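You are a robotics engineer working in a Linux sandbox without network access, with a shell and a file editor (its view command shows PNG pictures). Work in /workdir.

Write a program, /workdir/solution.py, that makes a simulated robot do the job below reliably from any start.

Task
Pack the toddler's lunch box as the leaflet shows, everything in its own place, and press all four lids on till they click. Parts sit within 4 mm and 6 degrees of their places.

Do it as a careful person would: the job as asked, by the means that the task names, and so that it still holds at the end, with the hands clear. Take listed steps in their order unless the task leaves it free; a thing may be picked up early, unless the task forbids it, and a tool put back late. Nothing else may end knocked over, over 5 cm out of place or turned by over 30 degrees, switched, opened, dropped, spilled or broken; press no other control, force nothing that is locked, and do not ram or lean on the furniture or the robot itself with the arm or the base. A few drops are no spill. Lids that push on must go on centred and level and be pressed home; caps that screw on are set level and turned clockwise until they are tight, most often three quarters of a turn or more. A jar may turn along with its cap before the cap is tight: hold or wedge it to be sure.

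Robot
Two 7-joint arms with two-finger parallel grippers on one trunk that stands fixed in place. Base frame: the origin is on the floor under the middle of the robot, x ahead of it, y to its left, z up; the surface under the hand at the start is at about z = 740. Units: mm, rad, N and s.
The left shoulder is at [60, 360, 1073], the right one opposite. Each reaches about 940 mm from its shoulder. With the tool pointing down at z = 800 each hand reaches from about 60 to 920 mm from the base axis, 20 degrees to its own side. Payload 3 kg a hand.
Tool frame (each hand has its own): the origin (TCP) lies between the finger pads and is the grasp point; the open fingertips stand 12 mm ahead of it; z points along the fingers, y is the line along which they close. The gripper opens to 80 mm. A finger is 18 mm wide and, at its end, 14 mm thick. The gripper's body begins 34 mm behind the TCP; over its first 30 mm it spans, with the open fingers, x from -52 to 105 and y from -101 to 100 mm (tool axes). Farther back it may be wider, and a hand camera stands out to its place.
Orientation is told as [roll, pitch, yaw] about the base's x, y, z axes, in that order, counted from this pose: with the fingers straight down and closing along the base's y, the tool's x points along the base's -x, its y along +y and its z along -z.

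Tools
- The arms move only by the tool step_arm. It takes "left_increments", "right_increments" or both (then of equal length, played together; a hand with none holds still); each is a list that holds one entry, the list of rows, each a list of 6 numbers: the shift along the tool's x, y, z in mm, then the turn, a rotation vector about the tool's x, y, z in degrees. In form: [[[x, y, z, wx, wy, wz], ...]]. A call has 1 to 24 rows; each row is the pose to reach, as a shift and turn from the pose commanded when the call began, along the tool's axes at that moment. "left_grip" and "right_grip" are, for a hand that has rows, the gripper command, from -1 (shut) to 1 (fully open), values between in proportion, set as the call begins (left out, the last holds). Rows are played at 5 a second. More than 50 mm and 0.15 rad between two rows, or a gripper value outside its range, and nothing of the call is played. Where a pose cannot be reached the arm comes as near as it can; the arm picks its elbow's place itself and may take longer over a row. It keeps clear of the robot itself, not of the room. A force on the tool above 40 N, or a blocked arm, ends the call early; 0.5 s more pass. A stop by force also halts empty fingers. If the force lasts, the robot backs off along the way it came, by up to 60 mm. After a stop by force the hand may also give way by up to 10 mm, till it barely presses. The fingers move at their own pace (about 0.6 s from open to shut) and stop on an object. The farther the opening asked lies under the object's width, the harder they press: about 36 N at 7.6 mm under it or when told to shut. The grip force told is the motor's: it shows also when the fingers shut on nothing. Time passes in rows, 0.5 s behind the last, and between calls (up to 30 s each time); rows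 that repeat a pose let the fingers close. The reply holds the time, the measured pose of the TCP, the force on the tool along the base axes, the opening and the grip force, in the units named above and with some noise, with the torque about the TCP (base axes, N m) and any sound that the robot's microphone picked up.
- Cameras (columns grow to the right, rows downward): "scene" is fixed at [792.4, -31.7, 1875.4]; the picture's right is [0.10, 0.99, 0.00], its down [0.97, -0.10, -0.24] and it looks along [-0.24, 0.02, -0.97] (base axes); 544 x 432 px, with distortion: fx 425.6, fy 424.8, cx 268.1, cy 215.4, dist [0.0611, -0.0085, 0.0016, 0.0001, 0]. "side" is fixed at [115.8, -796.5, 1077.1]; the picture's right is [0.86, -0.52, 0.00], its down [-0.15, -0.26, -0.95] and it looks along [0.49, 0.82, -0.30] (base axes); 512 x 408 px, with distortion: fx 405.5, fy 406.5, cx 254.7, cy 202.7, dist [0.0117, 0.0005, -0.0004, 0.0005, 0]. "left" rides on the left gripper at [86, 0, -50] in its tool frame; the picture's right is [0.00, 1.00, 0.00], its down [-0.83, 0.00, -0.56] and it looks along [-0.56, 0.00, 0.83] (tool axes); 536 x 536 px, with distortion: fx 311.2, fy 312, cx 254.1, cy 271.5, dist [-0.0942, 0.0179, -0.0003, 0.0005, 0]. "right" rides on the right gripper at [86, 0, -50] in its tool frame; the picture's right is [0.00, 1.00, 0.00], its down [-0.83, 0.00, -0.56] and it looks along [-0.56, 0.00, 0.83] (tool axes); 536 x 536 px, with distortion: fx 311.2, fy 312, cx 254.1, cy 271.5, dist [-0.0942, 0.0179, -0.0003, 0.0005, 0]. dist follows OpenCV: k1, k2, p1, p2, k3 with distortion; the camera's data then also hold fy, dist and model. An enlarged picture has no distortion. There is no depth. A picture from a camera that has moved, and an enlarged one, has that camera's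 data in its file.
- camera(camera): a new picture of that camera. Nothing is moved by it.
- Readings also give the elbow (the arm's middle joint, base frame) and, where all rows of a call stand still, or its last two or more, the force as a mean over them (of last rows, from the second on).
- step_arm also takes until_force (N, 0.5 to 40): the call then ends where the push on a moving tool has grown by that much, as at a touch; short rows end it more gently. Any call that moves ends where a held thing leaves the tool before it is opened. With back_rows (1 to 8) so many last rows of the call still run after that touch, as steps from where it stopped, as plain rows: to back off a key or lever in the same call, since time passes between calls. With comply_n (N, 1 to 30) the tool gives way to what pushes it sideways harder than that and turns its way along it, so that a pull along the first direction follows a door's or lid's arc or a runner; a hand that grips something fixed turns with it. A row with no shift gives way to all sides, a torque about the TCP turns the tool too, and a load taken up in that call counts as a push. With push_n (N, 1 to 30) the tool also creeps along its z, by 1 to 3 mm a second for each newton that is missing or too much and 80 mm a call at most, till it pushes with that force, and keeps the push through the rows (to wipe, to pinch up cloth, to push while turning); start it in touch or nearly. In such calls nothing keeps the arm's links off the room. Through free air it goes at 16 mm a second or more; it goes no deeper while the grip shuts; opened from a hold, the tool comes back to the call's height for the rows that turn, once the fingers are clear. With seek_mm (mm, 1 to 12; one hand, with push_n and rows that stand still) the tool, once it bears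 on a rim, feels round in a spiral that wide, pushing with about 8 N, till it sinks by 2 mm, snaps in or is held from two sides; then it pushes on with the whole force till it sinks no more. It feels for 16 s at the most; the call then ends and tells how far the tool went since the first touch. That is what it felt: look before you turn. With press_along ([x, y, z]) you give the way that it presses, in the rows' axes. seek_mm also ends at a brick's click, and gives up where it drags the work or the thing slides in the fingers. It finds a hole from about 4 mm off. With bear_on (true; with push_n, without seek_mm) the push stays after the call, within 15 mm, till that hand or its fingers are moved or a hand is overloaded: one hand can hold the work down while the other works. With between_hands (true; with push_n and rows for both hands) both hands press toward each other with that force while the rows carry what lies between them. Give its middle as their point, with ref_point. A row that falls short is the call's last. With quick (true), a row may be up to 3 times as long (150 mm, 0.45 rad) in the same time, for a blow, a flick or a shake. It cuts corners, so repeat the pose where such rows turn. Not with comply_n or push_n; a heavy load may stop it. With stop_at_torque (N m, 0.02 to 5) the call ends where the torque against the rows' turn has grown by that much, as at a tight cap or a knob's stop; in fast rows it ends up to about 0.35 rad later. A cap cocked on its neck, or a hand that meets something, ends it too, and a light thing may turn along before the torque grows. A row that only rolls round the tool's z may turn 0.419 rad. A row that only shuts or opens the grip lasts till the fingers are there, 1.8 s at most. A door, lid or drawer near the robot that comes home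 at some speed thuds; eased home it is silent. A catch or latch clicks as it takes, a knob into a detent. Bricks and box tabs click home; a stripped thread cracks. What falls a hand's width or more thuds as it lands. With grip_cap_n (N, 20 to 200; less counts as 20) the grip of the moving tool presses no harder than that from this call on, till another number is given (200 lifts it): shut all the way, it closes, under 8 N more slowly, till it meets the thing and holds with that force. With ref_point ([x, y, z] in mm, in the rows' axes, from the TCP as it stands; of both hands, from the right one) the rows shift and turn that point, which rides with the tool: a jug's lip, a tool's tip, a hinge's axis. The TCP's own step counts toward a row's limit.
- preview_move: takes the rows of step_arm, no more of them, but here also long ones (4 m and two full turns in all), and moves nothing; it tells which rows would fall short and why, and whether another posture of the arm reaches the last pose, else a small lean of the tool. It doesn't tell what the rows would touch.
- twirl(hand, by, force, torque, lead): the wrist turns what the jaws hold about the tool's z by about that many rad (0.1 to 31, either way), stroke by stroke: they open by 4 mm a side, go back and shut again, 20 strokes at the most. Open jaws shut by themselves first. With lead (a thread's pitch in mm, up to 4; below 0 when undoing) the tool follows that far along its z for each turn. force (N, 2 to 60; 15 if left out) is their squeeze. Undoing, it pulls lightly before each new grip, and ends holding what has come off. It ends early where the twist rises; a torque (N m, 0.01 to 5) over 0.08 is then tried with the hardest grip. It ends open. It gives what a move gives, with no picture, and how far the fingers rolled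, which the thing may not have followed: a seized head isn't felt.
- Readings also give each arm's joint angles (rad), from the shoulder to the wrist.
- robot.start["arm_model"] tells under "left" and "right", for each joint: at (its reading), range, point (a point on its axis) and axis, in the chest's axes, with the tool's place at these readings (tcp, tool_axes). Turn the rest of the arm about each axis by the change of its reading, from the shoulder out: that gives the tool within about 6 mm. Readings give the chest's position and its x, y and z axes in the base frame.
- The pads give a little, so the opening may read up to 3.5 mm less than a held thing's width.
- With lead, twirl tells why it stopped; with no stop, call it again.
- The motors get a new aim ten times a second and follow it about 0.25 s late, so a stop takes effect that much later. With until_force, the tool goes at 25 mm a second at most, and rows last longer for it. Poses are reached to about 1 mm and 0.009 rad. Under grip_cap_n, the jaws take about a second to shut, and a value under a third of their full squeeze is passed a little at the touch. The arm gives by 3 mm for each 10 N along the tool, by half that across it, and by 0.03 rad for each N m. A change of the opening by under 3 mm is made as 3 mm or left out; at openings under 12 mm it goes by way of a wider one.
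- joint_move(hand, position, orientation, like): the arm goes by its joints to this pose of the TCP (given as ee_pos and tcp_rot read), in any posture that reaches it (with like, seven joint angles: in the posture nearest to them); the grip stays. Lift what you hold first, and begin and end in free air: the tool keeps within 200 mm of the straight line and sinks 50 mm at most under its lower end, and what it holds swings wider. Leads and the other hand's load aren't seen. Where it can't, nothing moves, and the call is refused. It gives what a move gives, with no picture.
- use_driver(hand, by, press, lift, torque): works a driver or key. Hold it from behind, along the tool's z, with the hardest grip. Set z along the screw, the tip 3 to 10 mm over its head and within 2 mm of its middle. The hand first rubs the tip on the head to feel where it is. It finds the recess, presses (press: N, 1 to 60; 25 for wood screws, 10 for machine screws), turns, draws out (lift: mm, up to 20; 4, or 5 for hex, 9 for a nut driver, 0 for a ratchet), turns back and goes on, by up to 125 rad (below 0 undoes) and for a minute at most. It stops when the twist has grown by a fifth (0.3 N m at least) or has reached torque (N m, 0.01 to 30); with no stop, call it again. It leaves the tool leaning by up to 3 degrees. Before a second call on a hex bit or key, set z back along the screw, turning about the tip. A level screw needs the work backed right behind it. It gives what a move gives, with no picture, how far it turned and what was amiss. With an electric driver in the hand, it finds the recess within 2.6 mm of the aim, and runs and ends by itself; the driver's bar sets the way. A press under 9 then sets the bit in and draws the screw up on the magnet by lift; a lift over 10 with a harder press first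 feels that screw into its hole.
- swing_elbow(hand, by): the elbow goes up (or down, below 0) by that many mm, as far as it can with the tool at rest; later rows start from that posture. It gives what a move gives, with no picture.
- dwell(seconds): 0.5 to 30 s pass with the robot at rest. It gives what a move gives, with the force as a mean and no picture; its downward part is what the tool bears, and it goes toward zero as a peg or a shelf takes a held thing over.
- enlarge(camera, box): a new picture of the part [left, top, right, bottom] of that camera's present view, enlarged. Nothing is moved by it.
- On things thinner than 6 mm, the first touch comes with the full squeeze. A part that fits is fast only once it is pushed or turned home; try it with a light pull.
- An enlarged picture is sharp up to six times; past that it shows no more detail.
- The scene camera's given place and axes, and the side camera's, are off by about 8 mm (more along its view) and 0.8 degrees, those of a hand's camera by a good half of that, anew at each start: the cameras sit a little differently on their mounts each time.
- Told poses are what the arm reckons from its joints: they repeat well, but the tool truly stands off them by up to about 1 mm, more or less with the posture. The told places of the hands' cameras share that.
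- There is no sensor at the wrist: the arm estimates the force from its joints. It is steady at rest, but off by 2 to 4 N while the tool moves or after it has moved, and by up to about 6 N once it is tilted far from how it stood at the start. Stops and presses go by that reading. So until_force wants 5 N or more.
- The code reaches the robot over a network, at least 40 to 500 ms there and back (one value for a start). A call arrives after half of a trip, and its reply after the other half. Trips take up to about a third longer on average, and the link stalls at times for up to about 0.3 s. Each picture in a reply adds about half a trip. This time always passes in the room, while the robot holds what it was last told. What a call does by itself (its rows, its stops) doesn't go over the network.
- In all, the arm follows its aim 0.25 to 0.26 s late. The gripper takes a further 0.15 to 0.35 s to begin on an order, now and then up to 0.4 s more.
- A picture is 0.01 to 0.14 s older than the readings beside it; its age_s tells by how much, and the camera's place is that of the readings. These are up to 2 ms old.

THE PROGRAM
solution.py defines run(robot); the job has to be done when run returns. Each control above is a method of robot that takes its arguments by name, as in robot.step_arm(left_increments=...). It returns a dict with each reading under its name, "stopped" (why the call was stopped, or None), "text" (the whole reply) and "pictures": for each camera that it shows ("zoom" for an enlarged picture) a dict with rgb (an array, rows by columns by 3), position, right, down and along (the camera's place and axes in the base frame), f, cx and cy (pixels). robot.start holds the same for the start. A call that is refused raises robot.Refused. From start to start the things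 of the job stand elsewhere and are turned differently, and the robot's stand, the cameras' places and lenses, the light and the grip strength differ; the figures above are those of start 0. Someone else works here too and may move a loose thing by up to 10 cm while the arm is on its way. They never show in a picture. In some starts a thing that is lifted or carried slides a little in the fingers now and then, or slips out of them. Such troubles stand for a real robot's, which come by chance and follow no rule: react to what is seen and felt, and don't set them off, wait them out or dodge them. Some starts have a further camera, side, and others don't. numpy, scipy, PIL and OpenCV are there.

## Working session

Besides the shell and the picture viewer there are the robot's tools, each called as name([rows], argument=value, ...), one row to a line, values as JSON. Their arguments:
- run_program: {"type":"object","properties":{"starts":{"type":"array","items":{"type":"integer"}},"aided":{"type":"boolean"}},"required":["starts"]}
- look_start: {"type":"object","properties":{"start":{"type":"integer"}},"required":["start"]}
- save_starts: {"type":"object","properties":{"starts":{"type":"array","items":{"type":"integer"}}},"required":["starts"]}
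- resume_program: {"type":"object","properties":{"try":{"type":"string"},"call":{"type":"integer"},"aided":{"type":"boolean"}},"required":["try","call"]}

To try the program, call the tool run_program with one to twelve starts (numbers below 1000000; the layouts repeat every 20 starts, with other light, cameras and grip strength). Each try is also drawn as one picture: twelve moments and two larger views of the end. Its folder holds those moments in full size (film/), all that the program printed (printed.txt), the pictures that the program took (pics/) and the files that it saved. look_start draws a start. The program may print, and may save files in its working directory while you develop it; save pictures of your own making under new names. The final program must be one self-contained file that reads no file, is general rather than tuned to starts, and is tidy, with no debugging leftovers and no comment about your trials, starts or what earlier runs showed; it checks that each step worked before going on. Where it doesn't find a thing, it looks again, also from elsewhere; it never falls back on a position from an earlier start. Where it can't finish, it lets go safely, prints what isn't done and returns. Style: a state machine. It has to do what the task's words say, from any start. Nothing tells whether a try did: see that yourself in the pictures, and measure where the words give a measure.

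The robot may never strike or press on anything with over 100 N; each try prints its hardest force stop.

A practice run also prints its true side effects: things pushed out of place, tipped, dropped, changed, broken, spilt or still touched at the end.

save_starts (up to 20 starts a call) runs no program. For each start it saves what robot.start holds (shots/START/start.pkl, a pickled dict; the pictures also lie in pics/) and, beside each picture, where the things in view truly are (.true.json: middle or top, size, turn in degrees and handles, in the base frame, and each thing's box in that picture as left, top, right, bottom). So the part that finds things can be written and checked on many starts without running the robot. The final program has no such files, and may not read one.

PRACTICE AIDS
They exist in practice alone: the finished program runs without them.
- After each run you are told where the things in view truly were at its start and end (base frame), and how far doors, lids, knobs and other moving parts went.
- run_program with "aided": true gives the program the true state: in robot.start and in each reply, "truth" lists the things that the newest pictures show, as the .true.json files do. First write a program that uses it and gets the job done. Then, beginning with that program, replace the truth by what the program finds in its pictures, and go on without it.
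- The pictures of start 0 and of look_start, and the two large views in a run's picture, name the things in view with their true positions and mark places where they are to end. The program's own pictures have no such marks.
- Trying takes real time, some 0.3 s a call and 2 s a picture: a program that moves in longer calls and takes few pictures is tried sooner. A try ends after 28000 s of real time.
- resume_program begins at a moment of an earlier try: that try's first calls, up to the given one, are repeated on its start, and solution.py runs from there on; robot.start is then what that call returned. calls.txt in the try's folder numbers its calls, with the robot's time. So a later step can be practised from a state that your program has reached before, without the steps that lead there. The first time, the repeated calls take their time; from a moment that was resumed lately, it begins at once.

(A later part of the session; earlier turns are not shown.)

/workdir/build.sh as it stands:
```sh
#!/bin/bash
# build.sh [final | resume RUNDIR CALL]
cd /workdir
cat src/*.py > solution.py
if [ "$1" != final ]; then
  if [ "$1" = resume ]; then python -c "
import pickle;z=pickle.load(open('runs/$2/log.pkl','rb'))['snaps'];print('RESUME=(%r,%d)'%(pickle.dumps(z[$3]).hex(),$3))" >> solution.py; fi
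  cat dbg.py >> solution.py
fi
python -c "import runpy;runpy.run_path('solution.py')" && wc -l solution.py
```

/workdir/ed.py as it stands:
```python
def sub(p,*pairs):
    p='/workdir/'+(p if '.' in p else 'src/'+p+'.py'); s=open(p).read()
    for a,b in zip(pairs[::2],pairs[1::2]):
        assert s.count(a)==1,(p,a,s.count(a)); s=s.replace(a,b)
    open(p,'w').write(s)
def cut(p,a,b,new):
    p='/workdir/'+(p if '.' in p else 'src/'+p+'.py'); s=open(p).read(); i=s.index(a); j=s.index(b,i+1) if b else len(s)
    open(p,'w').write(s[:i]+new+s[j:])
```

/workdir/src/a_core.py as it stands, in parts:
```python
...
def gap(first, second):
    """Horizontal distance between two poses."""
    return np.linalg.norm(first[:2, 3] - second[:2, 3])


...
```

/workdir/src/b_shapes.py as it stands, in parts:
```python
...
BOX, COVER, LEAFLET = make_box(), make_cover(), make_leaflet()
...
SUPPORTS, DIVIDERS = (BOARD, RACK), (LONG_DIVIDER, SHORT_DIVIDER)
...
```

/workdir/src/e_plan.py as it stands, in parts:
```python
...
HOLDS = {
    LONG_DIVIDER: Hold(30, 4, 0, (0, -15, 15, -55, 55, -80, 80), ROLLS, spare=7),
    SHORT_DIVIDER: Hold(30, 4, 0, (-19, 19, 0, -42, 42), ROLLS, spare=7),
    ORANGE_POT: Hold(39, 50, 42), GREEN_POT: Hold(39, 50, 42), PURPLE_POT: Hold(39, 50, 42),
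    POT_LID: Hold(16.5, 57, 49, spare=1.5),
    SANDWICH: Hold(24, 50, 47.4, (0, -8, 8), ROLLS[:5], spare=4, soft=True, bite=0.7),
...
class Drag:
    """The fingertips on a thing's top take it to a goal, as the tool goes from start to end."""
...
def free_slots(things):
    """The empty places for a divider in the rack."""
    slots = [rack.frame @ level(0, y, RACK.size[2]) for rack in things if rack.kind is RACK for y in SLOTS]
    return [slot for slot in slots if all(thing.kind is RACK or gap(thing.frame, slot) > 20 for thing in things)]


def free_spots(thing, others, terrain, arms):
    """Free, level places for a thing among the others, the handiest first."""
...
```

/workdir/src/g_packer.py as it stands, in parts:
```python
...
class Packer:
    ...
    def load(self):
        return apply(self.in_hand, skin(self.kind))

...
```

resume_program(try="056_start192", call=376, aided=true)

```text
start 192: the program ran to its end; ended at 811 s after 41 calls; force stops 0; side effects: none; picture: runs/057_start192/film.png
truly, at the start (base frame, mm): lunch box middle [619.0, 64.0, 768.0], turned -88.0 degrees; long divider middle [747.0, 359.0, 764.0], turned -81.0 degrees; short divider middle [676.0, 348.0, 764.0], turned -81.0 degrees; short divider middle [711.0, 354.0, 764.0], turned -81.0 degrees; purple snack pot middle [668.0, -231.0, 759.0], turned 160.0 degrees; green snack pot middle [441.0, -222.0, 759.0], turned 115.0 degrees; orange snack pot middle [780.0, -98.0, 759.0], turned -44.0 degrees; sandwich square middle [428.0, 156.0, 751.0], turned 104.0 degrees; rice cake middle [415.0, 394.0, 748.0], turned -171.0 degrees; sandwich square middle [581.0, 488.0, 758.0], turned -39.0 degrees; rice cake middle [468.0, 309.0, 758.0],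 turned -48.0 degrees; mini muffin middle [792.0, 125.0, 760.0], turned -173.0 degrees; ice pack middle [735.0, 50.0, 763.0], turned -90.0 degrees; chunky spoon middle [453.0, 79.0, 748.0], turned -11.0 degrees; chunky fork middle [491.0, -11.0, 748.0], turned -91.0 degrees; snack pot lid middle [463.0, -111.0, 745.0], turned -90.0 degrees
truly, at the end (base frame, mm): lunch box middle [575.0, 59.0, 768.0], turned -89.0 degrees; long divider middle [557.0, 74.0, 762.0], turned -89.0 degrees; short divider middle [557.0, 39.0, 762.0], turned 1.0 degrees; short divider middle [556.0, 108.0, 762.0], turned 1.0 degrees; purple snack pot middle [590.0, 143.0, 763.0], turned -169.0 degrees; green snack pot middle [591.0, 75.0, 763.0], turned 131.0 degrees; orange snack pot middle [591.0, 7.0, 763.0], turned -28.0 degrees; sandwich square middle [521.0, 141.0, 755.0], turned 91.0 degrees; rice cake middle [522.0, 5.0, 768.0], turned -171.0 degrees; sandwich square middle [522.0, 142.0, 777.0], turned -89.0 degrees; rice cake middle [521.0, 5.0, 752.0], turned -171.0 degrees; mini muffin middle [521.0, 73.0, 764.0], turned -172.0 degrees; ice pack middle [735.0, 50.0, 763.0], turned -90.0 degrees; chunky spoon middle [644.0, 119.0, 752.0], turned -89.0 degrees; chunky fork middle [646.0, 1.0, 752.0], turned -89.0 degrees; snack pot lid middle [591.0, 7.0, 781.0], turned -91.0 degrees
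```

```bash
cd /workdir; grep -v follow_box runs/057_start192/dbg.txt | sed 's/np.float64//g;s/np.int64//g' | cut -c1-330
```

```text
DRAG -45 1 [-40.  -2.] -1.0 {'long d76+0': (1.0), 'short 76+0': (0.0), 'short 76+1': (1.0), 'purple76+1': (4.0), 'green 76+0': (3.0), 'orange76-1': (1.0), 'sandwi75+1': (3.0), 'rice c76-1': (1.0), 'sandwi77+1': (3.0), 'rice c75-1': (1.0), 'mini m76+0': (2.0), 'chunky75+1': (4.0), 'chunky75-1': (2.0), 'snack 78-1': (1.0)}
DRAG 40 2.5 [35.  0.] 0.0 {'long d76+0': (-1.0), 'short 76+0': (-1.0), 'short 76+1': (-2.0), 'purple76+1': (-3.0), 'green 76+0': (-1.0), 'orange76-1': (-1.0), 'sandwi75+1': (-1.0), 'rice c76-1': (0.0), 'sandwi77+1': (-2.0), 'rice c75-1': (-1.0), 'mini m76+0': (-2.0), 'chunky75+1': (-1.0), 'chunky75-1': (0.0), 'snack 78-1': (-1.0
DRAG -45 8 [-38.  -1.] 0.0 {'long d76+0': (0.0), 'short 76+0': (0.0), 'short 76+1': (1.0), 'purple76+1': (1.0), 'green 76+0': (0.0), 'orange76-1': (-1.0), 'sandwi75+1': (1.0), 'rice c76-1': (-1.0), 'sandwi77+1': (1.0), 'rice c75-1': (-1.0), 'mini m76+0': (0.0), 'chunky75+1': (1.0), 'chunky75-1': (-1.0), 'snack 78-1': (-1.0)}
DRAG 40 0.5 [36.  0.] 0.0 {'long d76+0': (0.0), 'short 76+0': (-1.0), 'short 76+1': (-1.0), 'purple76+1': (-3.0), 'green 76+0': (-2.0), 'orange76-1': (-2.0), 'sandwi75+1': (-3.0), 'rice c76-1': (-3.0), 'sandwi77+1': (-3.0), 'rice c75-1': (-2.0), 'mini m76+0': (-2.0), 'chunky75+1': (0.0), 'chunky75-1': (0.0), 'snack 78-1': (-2.0)
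DRAG -45 20 [-40.  -2.] 0.0 {'long d76+0': (1.0), 'short 76+0': (1.0), 'short 76+1': (1.0), 'purple76+1': (2.0), 'green 76+0': (2.0), 'orange76-1': (1.0), 'sandwi75+1': (1.0), 'rice c76-1': (1.0), 'sandwi77+1': (2.0), 'rice c75-1': (0.0), 'mini m76+0': (0.0), 'chunky75+1': (1.0), 'chunky75-1': (2.0), 'snack 78-1': (1.0)}
Traceback (most recent call last):
  File "solution.py", line 2231, in run
    if 'HOOK' in globals(): exec(HOOK, dict(globals(), P=P, b=b))
                            ~~~~^^^^^^^^^^^^^^^^^^^^^^^^^^^^^^^^^
  File "<string>", line 21, in <module>
SystemExit

END #417 t811 cpu2
```

```bash
cd /workdir; python - <<'E'
from ed import sub
sub('e_plan','''    opening: float
    bite: float

''','''    opening: float
    bite: float
    pace: float                 # mm to a row

''')
sub('e_plan','''    axes, yaws, asides = [outward], range(0, 360, 15), (0,)
''','''    pace = 8 if kind is BOX else 1 + gap(start, goal) / 30      # drawn slowly, the box would let its contents creep
    axes, yaws, asides = [outward], range(0, 360, 15), (0,)
''')
sub('e_plan','''                options.append((cost + 100 * cramped + 150 * rocking, Drag(arm, goal, *ends, opening, HOLDS[kind].bite)))
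''','''                cost += 100 * cramped + 150 * rocking
                options.append((cost, Drag(arm, goal, *ends, opening, HOLDS[kind].bite, pace)))
''')
sub('f_bench','step=1 + gap(way.start, way.end) / 30)','step=way.pace)')
sub('e_plan','''        spots = free_slots(things) if kind in DIVIDERS else free_spots(self.thing, things, terrain, arms)
''','''        spots = (free_slots(things) if kind in DIVIDERS else []) + free_spots(self.thing, things, terrain, arms)
''')
E
python - <<'E'
import pickle,glob
from PIL import Image
ims=[]
for s in (174,183):
    V=pickle.load(open(f'/workdir/runs/054_start{s}/log.pkl','rb'))['views']
    n=[v['n'] for v in V if v['state']=='seek_dropped'][:3]
    for k in n[:3]:
        f=glob.glob(f'/workdir/runs/054_start{s}/pics/{k:03d}_*.png'); ims.append(Image.open(f[0]).resize((400,400)))
W=Image.new('RGB',(1200,800))
for i,im in enumerate(ims): W.paste(im,(400*(i%3),400*(i//3)))
W.save('/workdir/a.png')
E
sed -n '/^LONG_DIVIDER/,/^ORANGE/p;/^RACK/,+3p;/^SLOTS/p' src/b_shapes.py | head -30; sed -n '/^class Thing/,/^def /p' src/*.py
```

```text
RACK = Kind("rack", "tan", 2, [(slab(170, 106, 6, 1, 1), "tan")],
            solids=[block((-85, 85), (-53, 53), (0, 6))] + [
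                block((-50, 50), (y + s * 3, y + s * 9), (0, 17)) for y in SLOTS for s in (-1, 1)])
LONG_DIVIDER = make_divider("long divider", "lime", 201, 1)
LONG_DIVIDER = make_divider("long divider", "lime", 201, 1)
SHORT_DIVIDER = make_divider("short divider", "yellow", 128, 2)
NOTCHES = {LONG_DIVIDER: [(x, 0, z) for x in (-34.5, 34.5) for z in range(22, 35, 2)],
           SHORT_DIVIDER: [(0, 0, z) for z in range(2, 15, 2)]}
ORANGE_POT, GREEN_POT, PURPLE_POT = (make_pot(colour) for colour in ("orange", "green", "purple"))
class Thing:
    kind: Kind
    frame: np.ndarray
    score: float = 0.0      # the share of its outline that the pictures bear out
    seen: int = 0           # how many outline points were in view
    perched: bool = False   # whether it rests in the box or on another part

    @property
    def middle(self):
        return apply(self.frame, self.kind.middle)

    @property
    def overturned(self):
        """Whether it is a long thing on its side, back or end."""
        return self.kind in LONG and tilt_of(self.frame) > 45 * DEG

    @property
    def roll(self):
        """How far a long thing that lies is rolled over, in whole quarter turns."""
        along, across, up = self.frame[2, :3]
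        return QUARTER * round(np.arctan2(across, up) / QUARTER) if self.kind in LONG and abs(along) < 0.8 else 0.0

    @property
    def straightened(self):
        """Its frame without its lean; a round thing that has fallen over keeps that."""
        if not self.kind.symmetry and tilt_of(self.frame) > 35 * DEG:
            return self.frame
        axis = self.frame[:3, abs(self.frame[2, :3]).argmax()]
        return moved(self.frame, np.r_[0, 0, 0, -lean_of(axis * np.sign(axis[2]))], self.kind.middle)

    @property
    def footprint(self):
        return cv2.convexHull(apply(self.frame, self.kind.points)[:, :2].astype(np.float32))

    @property
    def trust(self):
        """The score, less where little of the outline was in view."""
        return self.score * self.seen / (self.seen + 60)


def fit(kind, frame, views, prior, reaches=(8, 6, 4, 3, 2, 1.5), screens=()):Traceback (most recent call last):
  File "<stdin>", line 8, in <module>
IndexError: list index out of range
```

View /workdir/a.png

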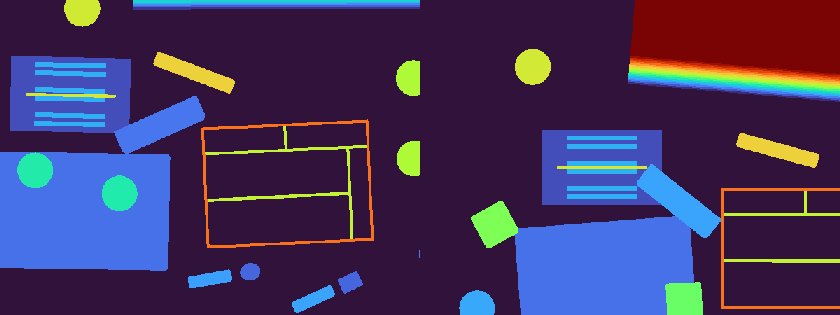

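```bash
cd /workdir; ls runs/054_start174/pics | head -5; ls runs/054_start174/pics | wc -l; cat devlib.py | head -40
```

```text
000_left.json
000_left.png
000_right.json
000_right.png
000_scene.json
192
import numpy as np, cv2, json
from scipy.spatial.transform import Rotation as Rot
R0=np.diag([-1.,1.,-1.])
def ori(yaw=0,pitch=0,roll=0):
    return Rot.from_euler('xyz',[roll,pitch,yaw],degrees=True).as_matrix()@R0
class D:
    def __init__(s,robot):
        s.r=robot; s.last=dict(robot.start)
    def up(s,r):
        s.last.update({k:v for k,v in r.items()}); return r
    def pose(s,h):
        return np.array(s.last[h+'_ee_pos'],float),Rot.from_euler('xyz',s.last[h+'_tcp_rot']).as_matrix()@R0
    def go(s,h,p=None,R=None,grip=None,step=40,hold=1,v=None,**kw):
        for it in range(5):
            p0,Ra=s.pose(h)
            p1=p0 if p is None else np.array(p,float); R1=Ra if R is None else R
            d=Ra.T@(p1-p0); w=Rot.from_matrix(Ra.T@R1).as_rotvec()
            n=max(1,int(np.ceil(max(np.linalg.norm(d)/step,np.linalg.norm(w)/0.14))))
            rows=[list(map(float,np.r_[d*k/n,np.degrees(w)*k/n])) for k in range(1,n+1)]
            more=len(rows)+hold>24
            rows=(rows+[rows[-1]]*hold)[:24]
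            a={h+'_increments':[rows]}; a.update(kw)
            if grip is not None: a[h+'_grip']=float(np.clip(grip/40-1,-1,1))
            r=s.up(s.r.step_arm(**a))
            if r['stopped'] or not more: break
        extra=[l for l in r['text'].split('\n') if not l.startswith(('left_','right_','chest','clock')) and 'joints allow' not in l and not l.startswith('stopped')]
        if v or extra or r['stopped']: print(v or '',np.round(p1,1),'->',r[h+'_ee_pos'],'F',r[h+'_ft_force'],'w',r[h+'_grip_width'],r[h+'_grip_force'],(r['stopped'] or '')[:60],extra or '')
        return r
    def truth(s,name):
        return [t for t in s.last['truth'] if t['name']==name]
    def zoom_at(s,cam,P,half):
        pic=s.r.camera(camera=cam)['pictures'][cam]
        return pic
def project(pic,P):
    q=np.array([pic['right'],pic['down'],pic['along']])@(np.array(P,float)-pic['position'])
    K=np.array([[pic['f'],0,pic['cx']],[0,pic.get('fy',pic['f']),pic['cy']],[0,0,1.]])
    return cv2.projectPoints(q.reshape(1,1,3),np.zeros(3),np.zeros(3),K,np.array(pic.get('dist',np.zeros(5)),float))[0].ravel(),q[2]
def campic(d,h):
    s=d.r.start; pic=dict(s['pictures'][h]); p0=np.array(s[h+'_ee_pos']); Ra=Rot.from_euler('xyz',s[h+'_tcp_rot']).as_matrix()@R0
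    p,R=d.pose(h); T=R@Ra.T
```

```bash
cd /workdir; python - <<'E'
from PIL import Image
import glob
ims=[]
for s in (174,183):
    F=sorted(glob.glob(f'/workdir/runs/054_start{s}/pics/*_left.png'))
    import pickle
    V=pickle.load(open(f'/workdir/runs/054_start{s}/log.pkl','rb'))['views']
    F=[f for f in sorted(glob.glob(f'/workdir/runs/054_start{s}/pics/*.png')) if '/000_' not in f]
    idx=[i for i,v in enumerate(V) if v['state']=='seek_dropped'][:3]
    for i in idx: ims.append(Image.open(F[i]).resize((400,400)))
W=Image.new('RGB',(1200,800))
for i,im in enumerate(ims): W.paste(im,(400*(i%3),400*(i//3)))
W.save('/workdir/a.png')
E
cat a6.py a7.py | head -70
```

```text
from lg import *
import re
def cases(run):
    out={}
    for d in sorted(glob.glob('/workdir/runs/%s_start*'%run)):
        L=Log(d.split('/')[-1]); ns=[n for n,v in L.V.items() if v['state']=='seek_dropped']
        ground=cv2.convexHull(np.vstack([x.footprint for x in world(L.snaps[min(L.snaps)])]))
        for i in range(0,len(ns)-2,3):
            tri=ns[i:i+3]; v=L.V[tri[1]]; kind=N[v['kind']]; W=L.things(tri[1]); vs=[L.view(k) for k in tri]
            t=tumbled(kind,vs,W,around(v['tool'][:3,3],110+kind.size[0]/2))
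            if t.score<.45: continue
            if t.overturned:
                t.frame=notched(t,vs); q=settle(kind,t.straightened,vs,[x for x in W if x.kind in SUPPORTS]); print(d[-3:],'%.2f %.2f'%(t.score,q.score),t.middle,q.middle)
                if q.score>t.score-.06: t=q
            out['%s_%s_%d'%(run,d[-3:],tri[0])]=([(x.kind.name,x.frame) for x in W+[t]],ground,t.score)
    return out
if __name__=='__main__':
    C={}
    for r in sys.argv[1:]: C.update(cases(r))
    old=pickle.load(open('divcases.pkl','rb')) if os.path.exists('divcases.pkl') else {}
    old.update(C); pickle.dump(old,open('divcases.pkl','wb')); print(len(old))
from lg import *
C=pickle.load(open('divcases.pkl','rb')); bad=0
for k,(w,ground,sc) in C.items():
    if sys.argv[1:] and not any(a in k for a in sys.argv[1:]): continue
    W=[Thing(N[a],f) for a,f in w]; t=W[-1]; t.perched=True; arms=fake_arms(); goal=W[0].frame@STEPS[0 if t.kind is LONG_DIVIDER else 2].place; t0=time.time()
    p=passing(arms,W,t,goal) if t.overturned else Planner(arms,W,t,goal).best()
    o='%s %s %s roll%4.0f pitch%3.0f '%(k,t.kind.name[:5],t.middle.round(),np.arctan2(t.frame[2,1],t.frame[2,2])/DEG,np.arcsin(t.frame[2,0])/DEG)
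    if p: o+='%s c%.0f o%.0f l%.1f t%.0f'%(p.arm.name,p.pick.cost,p.pick.opening,p.pick.fall,tilt_of(p.pick.tool@DOWN)/DEG)
    else:
        d=clearing(arms,W,t,ground); o+='drag %s'%(d.end-d.start)[:3,3] if d else 'NONE'; bad+=not d
    print(o,'%.1fs'%(time.time()-t0))
print(bad,len(C))
```

View /workdir/a.png

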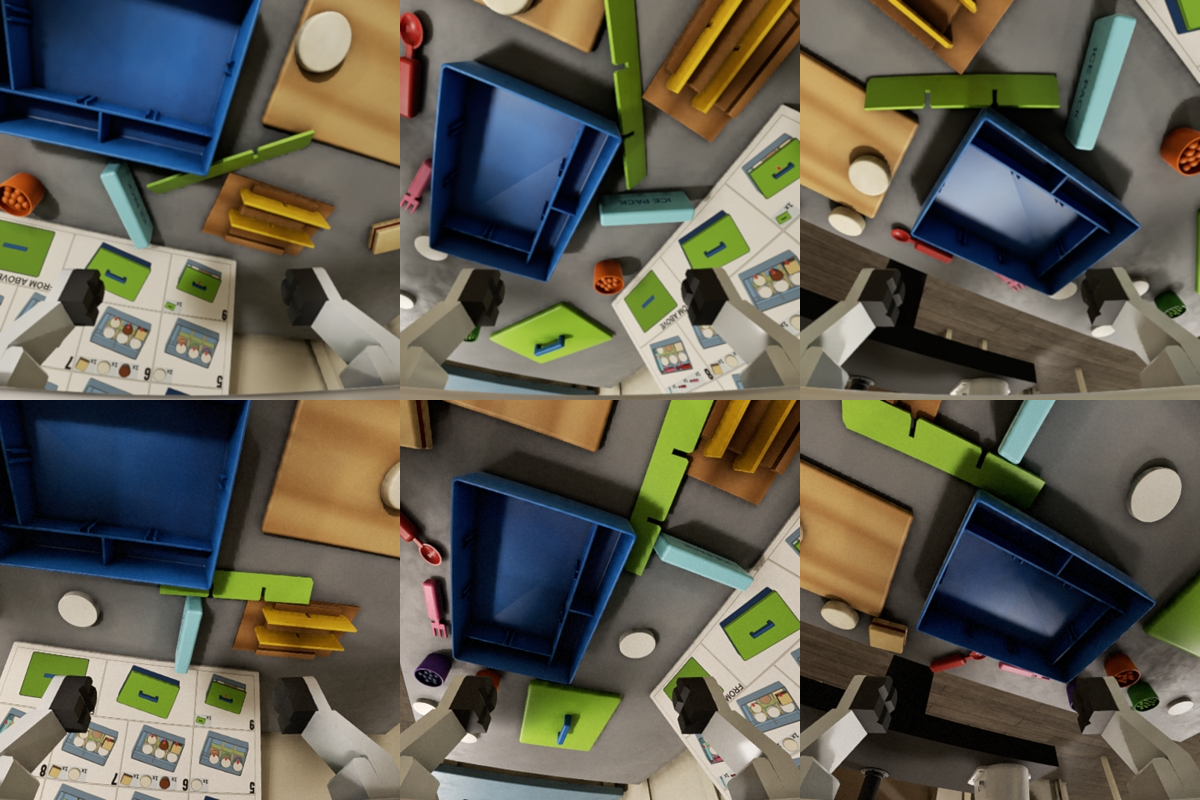

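```bash
cd /workdir; ./build.sh
```

```text
2239 solution.py
```

run_program(starts=[220,221,222,223,227,230,232,234], aided=true)

```text
start 220: the program ran to its end; ended at 865 s after 444 calls; force stops 0; side effects: none; picture: runs/058_start220/film.png
truly, at the start (base frame, mm): lunch box middle [645.0, 50.0, 768.0], turned -90.0 degrees; long divider middle [792.0, 333.0, 764.0], turned -90.0 degrees; short divider middle [720.0, 332.0, 764.0], turned -90.0 degrees; short divider middle [756.0, 332.0, 764.0], turned -90.0 degrees; purple snack pot middle [623.0, -435.0, 759.0], turned -27.0 degrees; green snack pot middle [502.0, -125.0, 759.0], turned -134.0 degrees; orange snack pot middle [596.0, -131.0, 759.0], turned 84.0 degrees; sandwich square middle [634.0, 326.0, 761.0], turned 79.0 degrees; rice cake middle [474.0, 323.0, 748.0], turned 4.0 degrees; sandwich square middle [820.0, 151.0, 751.0], turned -89.0 degrees; rice cake middle [937.0, 374.0, 748.0], turned -171.0 degrees; mini muffin middle [636.0, 508.0, 765.0], turned 100.0 degrees; ice pack middle [828.0, 42.0, 763.0], turned 57.0 degrees; chunky spoon middle [485.0, 190.0, 748.0], turned -11.0 degrees; chunky fork middle [498.0, 59.0, 748.0], turned 54.0 degrees; snack pot lid middle [518.0, -432.0, 745.0], turned -78.0 degrees
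truly, at the end (base frame, mm): lunch box middle [648.0, 52.0, 768.0], turned -90.0 degrees; long divider middle [630.0, 66.0, 762.0], turned -90.0 degrees; short divider middle [631.0, 31.0, 762.0], turned 0.0 degrees; short divider middle [630.0, 101.0, 762.0], turned 1.0 degrees; purple snack pot middle [663.0, 137.0, 763.0], turned 33.0 degrees; green snack pot middle [663.0, 66.0, 763.0], turned -134.0 degrees; orange snack pot middle [664.0, -1.0, 763.0], turned 85.0 degrees; sandwich square middle [596.0, 134.0, 755.0], turned 1.0 degrees; rice cake middle [596.0, -3.0, 752.0], turned 18.0 degrees; sandwich square middle [597.0, 135.0, 777.0], turned -90.0 degrees; rice cake middle [597.0, -3.0, 768.0], turned 145.0 degrees; mini muffin middle [598.0, 65.0, 764.0], turned 159.0 degrees; ice pack middle [631.0, -51.0, 767.0], turned -180.0 degrees; chunky spoon middle [714.0, 111.0, 752.0], turned -90.0 degrees; chunky fork middle [715.0, -6.0, 752.0], turned -90.0 degrees; snack pot lid middle [663.0, 66.0, 782.0], turned -32.0 degrees

start 221: the program ran to its end; ended at 967 s after 502 calls; force stops 0; side effects: none; picture: runs/058_start221/film.png
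truly, at the start (base frame, mm): lunch box middle [695.0, -50.0, 768.0], turned -90.0 degrees; long divider middle [867.0, 199.0, 764.0], turned -106.0 degrees; short divider middle [798.0, 219.0, 764.0], turned -106.0 degrees; short divider middle [832.0, 209.0, 764.0], turned -106.0 degrees; purple snack pot middle [539.0, -540.0, 759.0], turned -179.0 degrees; green snack pot middle [835.0, -196.0, 759.0], turned 104.0 degrees; orange snack pot middle [663.0, -268.0, 759.0], turned 121.0 degrees; sandwich square middle [712.0, 427.0, 751.0], turned 60.0 degrees; rice cake middle [565.0, 125.0, 758.0], turned 150.0 degrees; sandwich square middle [589.0, 379.0, 758.0], turned -144.0 degrees; rice cake middle [578.0, 242.0, 758.0], turned -120.0 degrees; mini muffin middle [655.0, 239.0, 770.0], turned -88.0 degrees; ice pack middle [855.0, 24.0, 763.0], turned 176.0 degrees; chunky spoon middle [538.0, 13.0, 748.0], turned 91.0 degrees; chunky fork middle [543.0, -129.0, 748.0], turned 132.0 degrees; snack pot lid middle [546.0, -259.0, 745.0], turned -91.0 degrees
truly, at the end (base frame, mm): lunch box middle [697.0, -48.0, 768.0], turned -90.0 degrees; long divider middle [679.0, -34.0, 762.0], turned -90.0 degrees; short divider middle [679.0, -68.0, 762.0], turned 0.0 degrees; short divider middle [679.0, 1.0, 762.0], turned -179.0 degrees; purple snack pot middle [712.0, 36.0, 763.0], turned -133.0 degrees; green snack pot middle [714.0, -32.0, 763.0], turned 149.0 degrees; orange snack pot middle [714.0, -102.0, 763.0], turned 121.0 degrees; sandwich square middle [644.0, 36.0, 755.0], turned 0.0 degrees; rice cake middle [646.0, -103.0, 752.0], turned 91.0 degrees; sandwich square middle [645.0, 35.0, 777.0], turned -179.0 degrees; rice cake middle [645.0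, -104.0, 768.0], turned -90.0 degrees; mini muffin middle [645.0, -33.0, 764.0], turned -59.0 degrees; ice pack middle [680.0, -151.0, 767.0], turned -179.0 degrees; chunky spoon middle [763.0, 11.0, 752.0], turned -89.0 degrees; chunky fork middle [764.0, -105.0, 752.0], turned -90.0 degrees; snack pot lid middle [714.0, -32.0, 781.0], turned -75.0 degrees

start 222: the program ran to its end; ended at 770 s after 420 calls; force stops 0; side effects: none; picture: runs/058_start222/film.png
truly, at the start (base frame, mm): lunch box middle [709.0, -116.0, 768.0], turned -83.0 degrees; long divider middle [796.0, 190.0, 764.0], turned -90.0 degrees; short divider middle [724.0, 190.0, 764.0], turned -90.0 degrees; short divider middle [760.0, 190.0, 764.0], turned -90.0 degrees; purple snack pot middle [581.0, -411.0, 759.0], turned 105.0 degrees; green snack pot middle [559.0, -571.0, 759.0], turned -133.0 degrees; orange snack pot middle [592.0, -299.0, 759.0], turned -82.0 degrees; sandwich square middle [632.0, 90.0, 759.0], turned 160.0 degrees; rice cake middle [437.0, 232.0, 748.0], turned -138.0 degrees; sandwich square middle [657.0, 365.0, 757.0], turned -98.0 degrees; rice cake middle [873.0, 170.0, 748.0], turned -147.0 degrees; mini muffin middle [530.0, 170.0, 770.0], turned -127.0 degrees; ice pack middle [782.0, 63.0, 763.0], turned 179.0 degrees; chunky spoon middle [527.0, -114.0, 748.0], turned 139.0 degrees; chunky fork middle [507.0, -206.0, 748.0], turned 16.0 degrees; snack pot lid middle [496.0, -288.0, 745.0], turned 75.0 degrees
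truly, at the end (base frame, mm): lunch box middle [714.0, -112.0, 768.0], turned -84.0 degrees; long divider middle [694.0, -100.0, 762.0], turned -84.0 degrees; short divider middle [698.0, -134.0, 762.0], turned 6.0 degrees; short divider middle [690.0, -66.0, 762.0], turned 6.0 degrees; purple snack pot middle [721.0, -27.0, 763.0], turned 126.0 degrees; green snack pot middle [728.0, -96.0, 763.0], turned -80.0 degrees; orange snack pot middle [737.0, -164.0, 763.0], turned -60.0 degrees; sandwich square middle [653.0, -35.0, 777.0], turned -173.0 degrees; rice cake middle [669.0, -172.0, 752.0], turned -41.0 degrees; sandwich square middle [654.0, -35.0, 755.0], turned -83.0 degrees; rice cake middle [668.0, -173.0, 768.0], turned -95.0 degrees; mini muffin middle [661.0, -104.0, 764.0], turned 150.0 degrees; ice pack middle [708.0, -218.0, 767.0], turned -174.0 degrees; chunky spoon middle [772.0, -46.0, 752.0], turned -84.0 degrees; chunky fork middle [786.0, -163.0, 752.0], turned -84.0 degrees; snack pot lid middle [721.0, -27.0, 781.0], turned 90.0 degrees

start 223: the program ran to its end; ended at 858 s after 448 calls; force stops 0; side effects: none; picture: runs/058_start223/film.png
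truly, at the start (base frame, mm): lunch box middle [645.0, -50.0, 768.0], turned -90.0 degrees; long divider middle [845.0, 220.0, 764.0], turned -89.0 degrees; short divider middle [773.0, 218.0, 764.0], turned -89.0 degrees; short divider middle [809.0, 219.0, 764.0], turned -89.0 degrees; purple snack pot middle [508.0, -258.0, 759.0], turned -78.0 degrees; green snack pot middle [560.0, -378.0, 759.0], turned -61.0 degrees; orange snack pot middle [597.0, -272.0, 759.0], turned -96.0 degrees; sandwich square middle [605.0, 449.0, 751.0], turned 128.0 degrees; rice cake middle [490.0, 172.0, 754.0], turned 69.0 degrees; sandwich square middle [488.0, 99.0, 756.0], turned -172.0 degrees; rice cake middle [593.0, 257.0, 758.0], turned 103.0 degrees; mini muffin middle [472.0, 272.0, 762.0], turned 46.0 degrees; ice pack middle [825.0, 58.0, 763.0], turned -2.0 degrees; chunky spoon middle [482.0, -19.0, 748.0], turned -40.0 degrees; chunky fork middle [513.0, -134.0, 748.0], turned -85.0 degrees; snack pot lid middle [818.0, -101.0, 745.0], turned -143.0 degrees
truly, at the end (base frame, mm): lunch box middle [647.0, -50.0, 768.0], turned -90.0 degrees; long divider middle [629.0, -35.0, 762.0], turned -90.0 degrees; short divider middle [629.0, -70.0, 762.0], turned 0.0 degrees; short divider middle [628.0, -1.0, 762.0], turned 0.0 degrees; purple snack pot middle [664.0, 33.0, 763.0], turned -63.0 degrees; green snack pot middle [662.0, -35.0, 763.0], turned -30.0 degrees; orange snack pot middle [664.0, -103.0, 763.0], turned -82.0 degrees; sandwich square middle [596.0, 33.0, 755.0], turned 90.0 degrees; rice cake middle [596.0, -104.0, 768.0], turned -163.0 degrees; sandwich square middle [595.0, 32.0, 777.0], turned -90.0 degrees; rice cake middle [593.0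, -103.0, 752.0], turned 134.0 degrees; mini muffin middle [596.0, -35.0, 764.0], turned -2.0 degrees; ice pack middle [630.0, -153.0, 767.0], turned 0.0 degrees; chunky spoon middle [714.0, 9.0, 752.0], turned -90.0 degrees; chunky fork middle [712.0, -108.0, 752.0], turned -90.0 degrees; snack pot lid middle [664.0, 33.0, 781.0], turned 127.0 degrees

start 227: the program ran to its end; ended at 944 s after 480 calls; force stops 0; side effects: none; picture: runs/058_start227/film.png
truly, at the start (base frame, mm): lunch box middle [702.0, 32.0, 768.0], turned -87.0 degrees; long divider middle [844.0, 327.0, 764.0], turned -88.0 degrees; short divider middle [772.0, 325.0, 764.0], turned -88.0 degrees; short divider middle [808.0, 326.0, 764.0], turned -88.0 degrees; purple snack pot middle [549.0, -348.0, 759.0], turned -64.0 degrees; green snack pot middle [641.0, -328.0, 759.0], turned -177.0 degrees; orange snack pot middle [650.0, -140.0, 759.0], turned 4.0 degrees; sandwich square middle [518.0, 327.0, 751.0], turned -157.0 degrees; rice cake middle [611.0, 262.0, 758.0], turned -9.0 degrees; sandwich square middle [564.0, 513.0, 751.0], turned -101.0 degrees; rice cake middle [792.0, 491.0, 748.0], turned -72.0 degrees; mini muffin middle [933.0, 300.0, 760.0], turned -94.0 degrees; ice pack middle [853.0, 29.0, 763.0], turned -114.0 degrees; chunky spoon middle [545.0, 108.0, 748.0], turned 119.0 degrees; chunky fork middle [519.0, -43.0, 748.0], turned 108.0 degrees; snack pot lid middle [537.0, -147.0, 745.0], turned 97.0 degrees
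truly, at the end (base frame, mm): lunch box middle [665.0, 29.0, 768.0], turned -87.0 degrees; long divider middle [647.0, 42.0, 762.0], turned -87.0 degrees; short divider middle [649.0, 8.0, 762.0], turned 3.0 degrees; short divider middle [645.0, 77.0, 762.0], turned 3.0 degrees; purple snack pot middle [678.0, 112.0, 763.0], turned -31.0 degrees; green snack pot middle [681.0, 45.0, 763.0], turned -144.0 degrees; orange snack pot middle [684.0, -24.0, 763.0], turned 23.0 degrees; sandwich square middle [609.0, 110.0, 777.0], turned -177.0 degrees; rice cake middle [616.0, -28.0, 768.0], turned 38.0 degrees; sandwich square middle [610.0, 110.0, 755.0], turned -177.0 degrees; rice cake middle [617.0, -28.0, 752.0], turned -54.0 degrees; mini muffin middle [615.0, 40.0, 764.0], turned 44.0 degrees; ice pack middle [652.0, -75.0, 767.0], turned -177.0 degrees; chunky spoon middle [729.0, 93.0, 752.0], turned -86.0 degrees; chunky fork middle [736.0, -26.0, 752.0], turned -87.0 degrees; snack pot lid middle [678.0, 112.0, 782.0], turned 128.0 degrees

start 230: the program ran to its end; ended at 944 s after 506 calls; force stops 0; side effects: none; picture: runs/058_start230/film.png
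truly, at the start (base frame, mm): lunch box middle [695.0, -100.0, 768.0], turned -90.0 degrees; long divider middle [845.0, 200.0, 764.0], turned -84.0 degrees; short divider middle [773.0, 193.0, 764.0], turned -84.0 degrees; short divider middle [809.0, 196.0, 764.0], turned -84.0 degrees; purple snack pot middle [559.0, -361.0, 759.0], turned -166.0 degrees; green snack pot middle [653.0, -383.0, 759.0], turned 29.0 degrees; orange snack pot middle [572.0, -456.0, 759.0], turned 105.0 degrees; sandwich square middle [873.0, 17.0, 751.0], turned 150.0 degrees; rice cake middle [622.0, 298.0, 758.0], turned 162.0 degrees; sandwich square middle [665.0, 416.0, 751.0], turned 3.0 degrees; rice cake middle [625.0, 125.0, 758.0], turned 107.0 degrees; mini muffin middle [865.0, 365.0, 760.0], turned -106.0 degrees; ice pack middle [871.0, -142.0, 763.0], turned -83.0 degrees; chunky spoon middle [541.0, -37.0, 748.0], turned 83.0 degrees; chunky fork middle [546.0, -176.0, 748.0], turned -96.0 degrees; snack pot lid middle [540.0, -274.0, 745.0], turned -88.0 degrees
truly, at the end (base frame, mm): lunch box middle [658.0, -99.0, 768.0], turned -90.0 degrees; long divider middle [640.0, -84.0, 762.0], turned -90.0 degrees; short divider middle [640.0, -119.0, 762.0], turned 0.0 degrees; short divider middle [641.0, -50.0, 762.0], turned 0.0 degrees; purple snack pot middle [674.0, -14.0, 763.0], turned -135.0 degrees; green snack pot middle [674.0, -84.0, 763.0], turned 72.0 degrees; orange snack pot middle [674.0, -151.0, 763.0], turned 136.0 degrees; sandwich square middle [608.0, -15.0, 777.0], turned 91.0 degrees; rice cake middle [608.0, -153.0, 768.0], turned 176.0 degrees; sandwich square middle [608.0, -15.0, 755.0], turned -89.0 degrees; rice cake middle [607.0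, -154.0, 752.0], turned 32.0 degrees; mini muffin middle [608.0, -84.0, 764.0], turned -77.0 degrees; ice pack middle [641.0, -202.0, 767.0], turned 180.0 degrees; chunky spoon middle [725.0, -39.0, 752.0], turned -90.0 degrees; chunky fork middle [725.0, -157.0, 752.0], turned -90.0 degrees; snack pot lid middle [675.0, -83.0, 782.0], turned -73.0 degrees

start 232: the program ran to its end; ended at 910 s after 455 calls; force stops 0; side effects: none; picture: runs/058_start232/film.png
truly, at the start (base frame, mm): lunch box middle [619.0, 64.0, 768.0], turned -88.0 degrees; long divider middle [747.0, 359.0, 764.0], turned -81.0 degrees; short divider middle [676.0, 348.0, 764.0], turned -81.0 degrees; short divider middle [711.0, 354.0, 764.0], turned -81.0 degrees; purple snack pot middle [668.0, -231.0, 759.0], turned 160.0 degrees; green snack pot middle [441.0, -222.0, 759.0], turned 115.0 degrees; orange snack pot middle [780.0, -98.0, 759.0], turned -44.0 degrees; sandwich square middle [428.0, 156.0, 751.0], turned 104.0 degrees; rice cake middle [415.0, 394.0, 748.0], turned -171.0 degrees; sandwich square middle [581.0, 488.0, 758.0], turned -39.0 degrees; rice cake middle [468.0, 309.0, 758.0], turned -48.0 degrees; mini muffin middle [792.0, 125.0, 760.0], turned -173.0 degrees; ice pack middle [735.0, 50.0, 763.0], turned -90.0 degrees; chunky spoon middle [453.0, 79.0, 748.0], turned -11.0 degrees; chunky fork middle [491.0, -11.0, 748.0], turned -91.0 degrees; snack pot lid middle [463.0, -111.0, 745.0], turned -90.0 degrees
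truly, at the end (base frame, mm): lunch box middle [581.0, 64.0, 768.0], turned -88.0 degrees; long divider middle [563.0, 78.0, 762.0], turned -88.0 degrees; short divider middle [564.0, 44.0, 762.0], turned 2.0 degrees; short divider middle [562.0, 113.0, 762.0], turned 2.0 degrees; purple snack pot middle [596.0, 147.0, 763.0], turned -168.0 degrees; green snack pot middle [597.0, 80.0, 763.0], turned 133.0 degrees; orange snack pot middle [599.0, 12.0, 763.0], turned -27.0 degrees; sandwich square middle [528.0, 145.0, 755.0], turned 92.0 degrees; rice cake middle [530.0, 9.0, 768.0], turned -154.0 degrees; sandwich square middle [527.0, 147.0, 777.0], turned -88.0 degrees; rice cake middle [533.0, 8.0, 752.0], turned -17.0 degrees; mini muffin middle [530.0, 77.0, 764.0], turned -171.0 degrees; ice pack middle [566.0, -40.0, 767.0], turned 2.0 degrees; chunky spoon middle [646.0, 124.0, 752.0], turned -88.0 degrees; chunky fork middle [649.0, 8.0, 752.0], turned -89.0 degrees; snack pot lid middle [599.0, 12.0, 781.0], turned -91.0 degrees

start 234: the program ran to its end; ended at 783 s after 438 calls; force stops 0; side effects: none; picture: runs/058_start234/film.png
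truly, at the start (base frame, mm): lunch box middle [695.0, 0.0, 768.0], turned -90.0 degrees; long divider middle [880.0, 234.0, 764.0], turned -95.0 degrees; short divider middle [808.0, 240.0, 764.0], turned -95.0 degrees; short divider middle [844.0, 237.0, 764.0], turned -95.0 degrees; purple snack pot middle [582.0, -520.0, 759.0], turned -142.0 degrees; green snack pot middle [680.0, -402.0, 759.0], turned 15.0 degrees; orange snack pot middle [880.0, -108.0, 759.0], turned -176.0 degrees; sandwich square middle [830.0, 442.0, 751.0], turned 31.0 degrees; rice cake middle [633.0, 194.0, 758.0], turned 57.0 degrees; sandwich square middle [585.0, 381.0, 761.0], turned -93.0 degrees; rice cake middle [535.0, 201.0, 753.0], turned 176.0 degrees; mini muffin middle [510.0, 295.0, 760.0], turned 73.0 degrees; ice pack middle [859.0, 40.0, 763.0], turned 27.0 degrees; chunky spoon middle [551.0, 87.0, 748.0], turned 90.0 degrees; chunky fork middle [567.0, -63.0, 748.0], turned -110.0 degrees; snack pot lid middle [590.0, -178.0, 745.0], turned -71.0 degrees
truly, at the end (base frame, mm): lunch box middle [702.0, 2.0, 768.0], turned -90.0 degrees; long divider middle [684.0, 17.0, 762.0], turned -90.0 degrees; short divider middle [684.0, -18.0, 762.0], turned 0.0 degrees; short divider middle [685.0, 51.0, 762.0], turned 0.0 degrees; purple snack pot middle [719.0, 86.0, 763.0], turned -85.0 degrees; green snack pot middle [717.0, 17.0, 763.0], turned 44.0 degrees; orange snack pot middle [717.0, -53.0, 763.0], turned -131.0 degrees; sandwich square middle [652.0, 86.0, 755.0], turned 0.0 degrees; rice cake middle [650.0, -51.0, 752.0], turned 102.0 degrees; sandwich square middle [651.0, 86.0, 777.0], turned 180.0 degrees; rice cake middle [651.0, -52.0, 768.0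], turned 156.0 degrees; mini muffin middle [651.0, 17.0, 764.0], turned 103.0 degrees; ice pack middle [684.0, -101.0, 767.0], turned 0.0 degrees; chunky spoon middle [768.0, 61.0, 752.0], turned -90.0 degrees; chunky fork middle [768.0, -55.0, 752.0], turned -90.0 degrees; snack pot lid middle [717.0, 17.0, 782.0], turned -56.0 degrees
```

```bash
cd /workdir; python rep.py 058 | grep -v "box lid: off\|short divider: off\|NUDGE check"; python ev2.py 058
```

```text
== 058_start220 ['END #444 t864 cpu50']
  pot lid: off[2.4 0.5 0. ] TRUE-err[-2.5 -1.5  0.1] y0.0 t0/0
  muffin: off[ 3.9 -2.5  0. ] TRUE-err[-3.5  3.5  0.7] y0.0 t0/0
  rice cake: via [600.  420.  750.2]
== 058_start221 ['END #502 t967 cpu55']
  short divider: it does not go down into its place
  sandwich: it is not under the hand
  spoon: via [640.  200.  750.1]
  spoon: the left hand was stopped on its way: stopped in row 5 (left hand): the held thing left the tool; the commanded pose is now
  SEEK [(array([647.8, 192.3, 758.1]), 's0.88', False, 'err[ 0.8 -0.7  0.1] y0.2 t0/0')] find
== 058_start222 ['END #420 t770 cpu45']
  spoon: off[ 1.2 -3.   0. ] TRUE-err[-0.   1.4 -0.2] y0.0 t0/0
== 058_start223 ['END #448 t858 cpu50']
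  muffin: via [580.  180.  749.8]
  rice cake: off[ 3.3 -0.8  0. ] TRUE-err[-3.5  1.5  0. ] y0.0 t0/0
== 058_start227 ['END #480 t943 cpu51']
  orange pot: off[-2.8 -4.3  0. ] TRUE-err[3.3 4.4 0. ] y0.0 t0/0
  pot lid: off[ 1.6 -1.   0. ] TRUE-err[-2.9  0.2  0.1] y0.0 t0/0
  muffin: via [640.  360.  749.8]
  muffin: off[ 1.8 -3.   0. ] TRUE-err[-3.2  1.8  0.7] y0.0 t0/0
  DRAWN BOX True
  box lid: it does not go down into its place
== 058_start230 ['END #506 t944 cpu64']
  green pot: it is not under the hand
  rice cake: the right hand was stopped on its way: stopped in row 5 (right hand): the held thing left the tool; the commanded pose 
  DRAWN BOX True
  sandwich: via [600.  160.  749.9]
  DRAWN CLEAR
  spoon: via [600.  160.  749.9]
== 058_start232 ['END #455 t910 cpu53']
  muffin: it is not under the hand
  muffin: off[3.3 0.6 0. ] TRUE-err[-3.  -1.3  0.7] y0.0 t0/0
  rice cake: off[-2.6  1.7  0. ] TRUE-err[ 3.4 -1.3  0. ] y0.0 t0/0
  DRAWN BOX True
== 058_start234 ['END #438 t782 cpu46']
  purple pot: it is not under the hand
  pot lid: off[-0.3  3.1  0. ] TRUE-err[-0.5 -3.5  0.1] y0.0 t0/0
058_start220 15 parts; worst ['mini muffin 2.1', 'sandwich square 1.6', 'purple snack pot 1.6'] angle 1
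058_start221 15 parts; worst ['snack pot lid 2.2', 'green snack pot 2.1', 'chunky fork 1.8'] angle 1
058_start222 15 parts; worst ['chunky spoon 2.1', 'ice pack 2.0', 'orange snack pot 2.0'] angle 1
058_start223 15 parts; worst ['rice cake 2.9', 'orange snack pot 2.1', 'chunky fork 1.7'] angle 0
058_start227 15 parts; worst ['mini muffin 2.3', 'snack pot lid 2.3', 'purple snack pot 2.2'] angle 1
058_start230 15 parts; worst ['orange snack pot 2.5', 'snack pot lid 2.2', 'sandwich square 1.6'] angle 1
058_start232 15 parts; worst ['purple snack pot 2.6', 'snack pot lid 2.1', 'orange snack pot 2.0'] angle 1
058_start234 15 parts; worst ['chunky fork 1.8', 'sandwich square 1.6', 'rice cake 1.6'] angle 0
```

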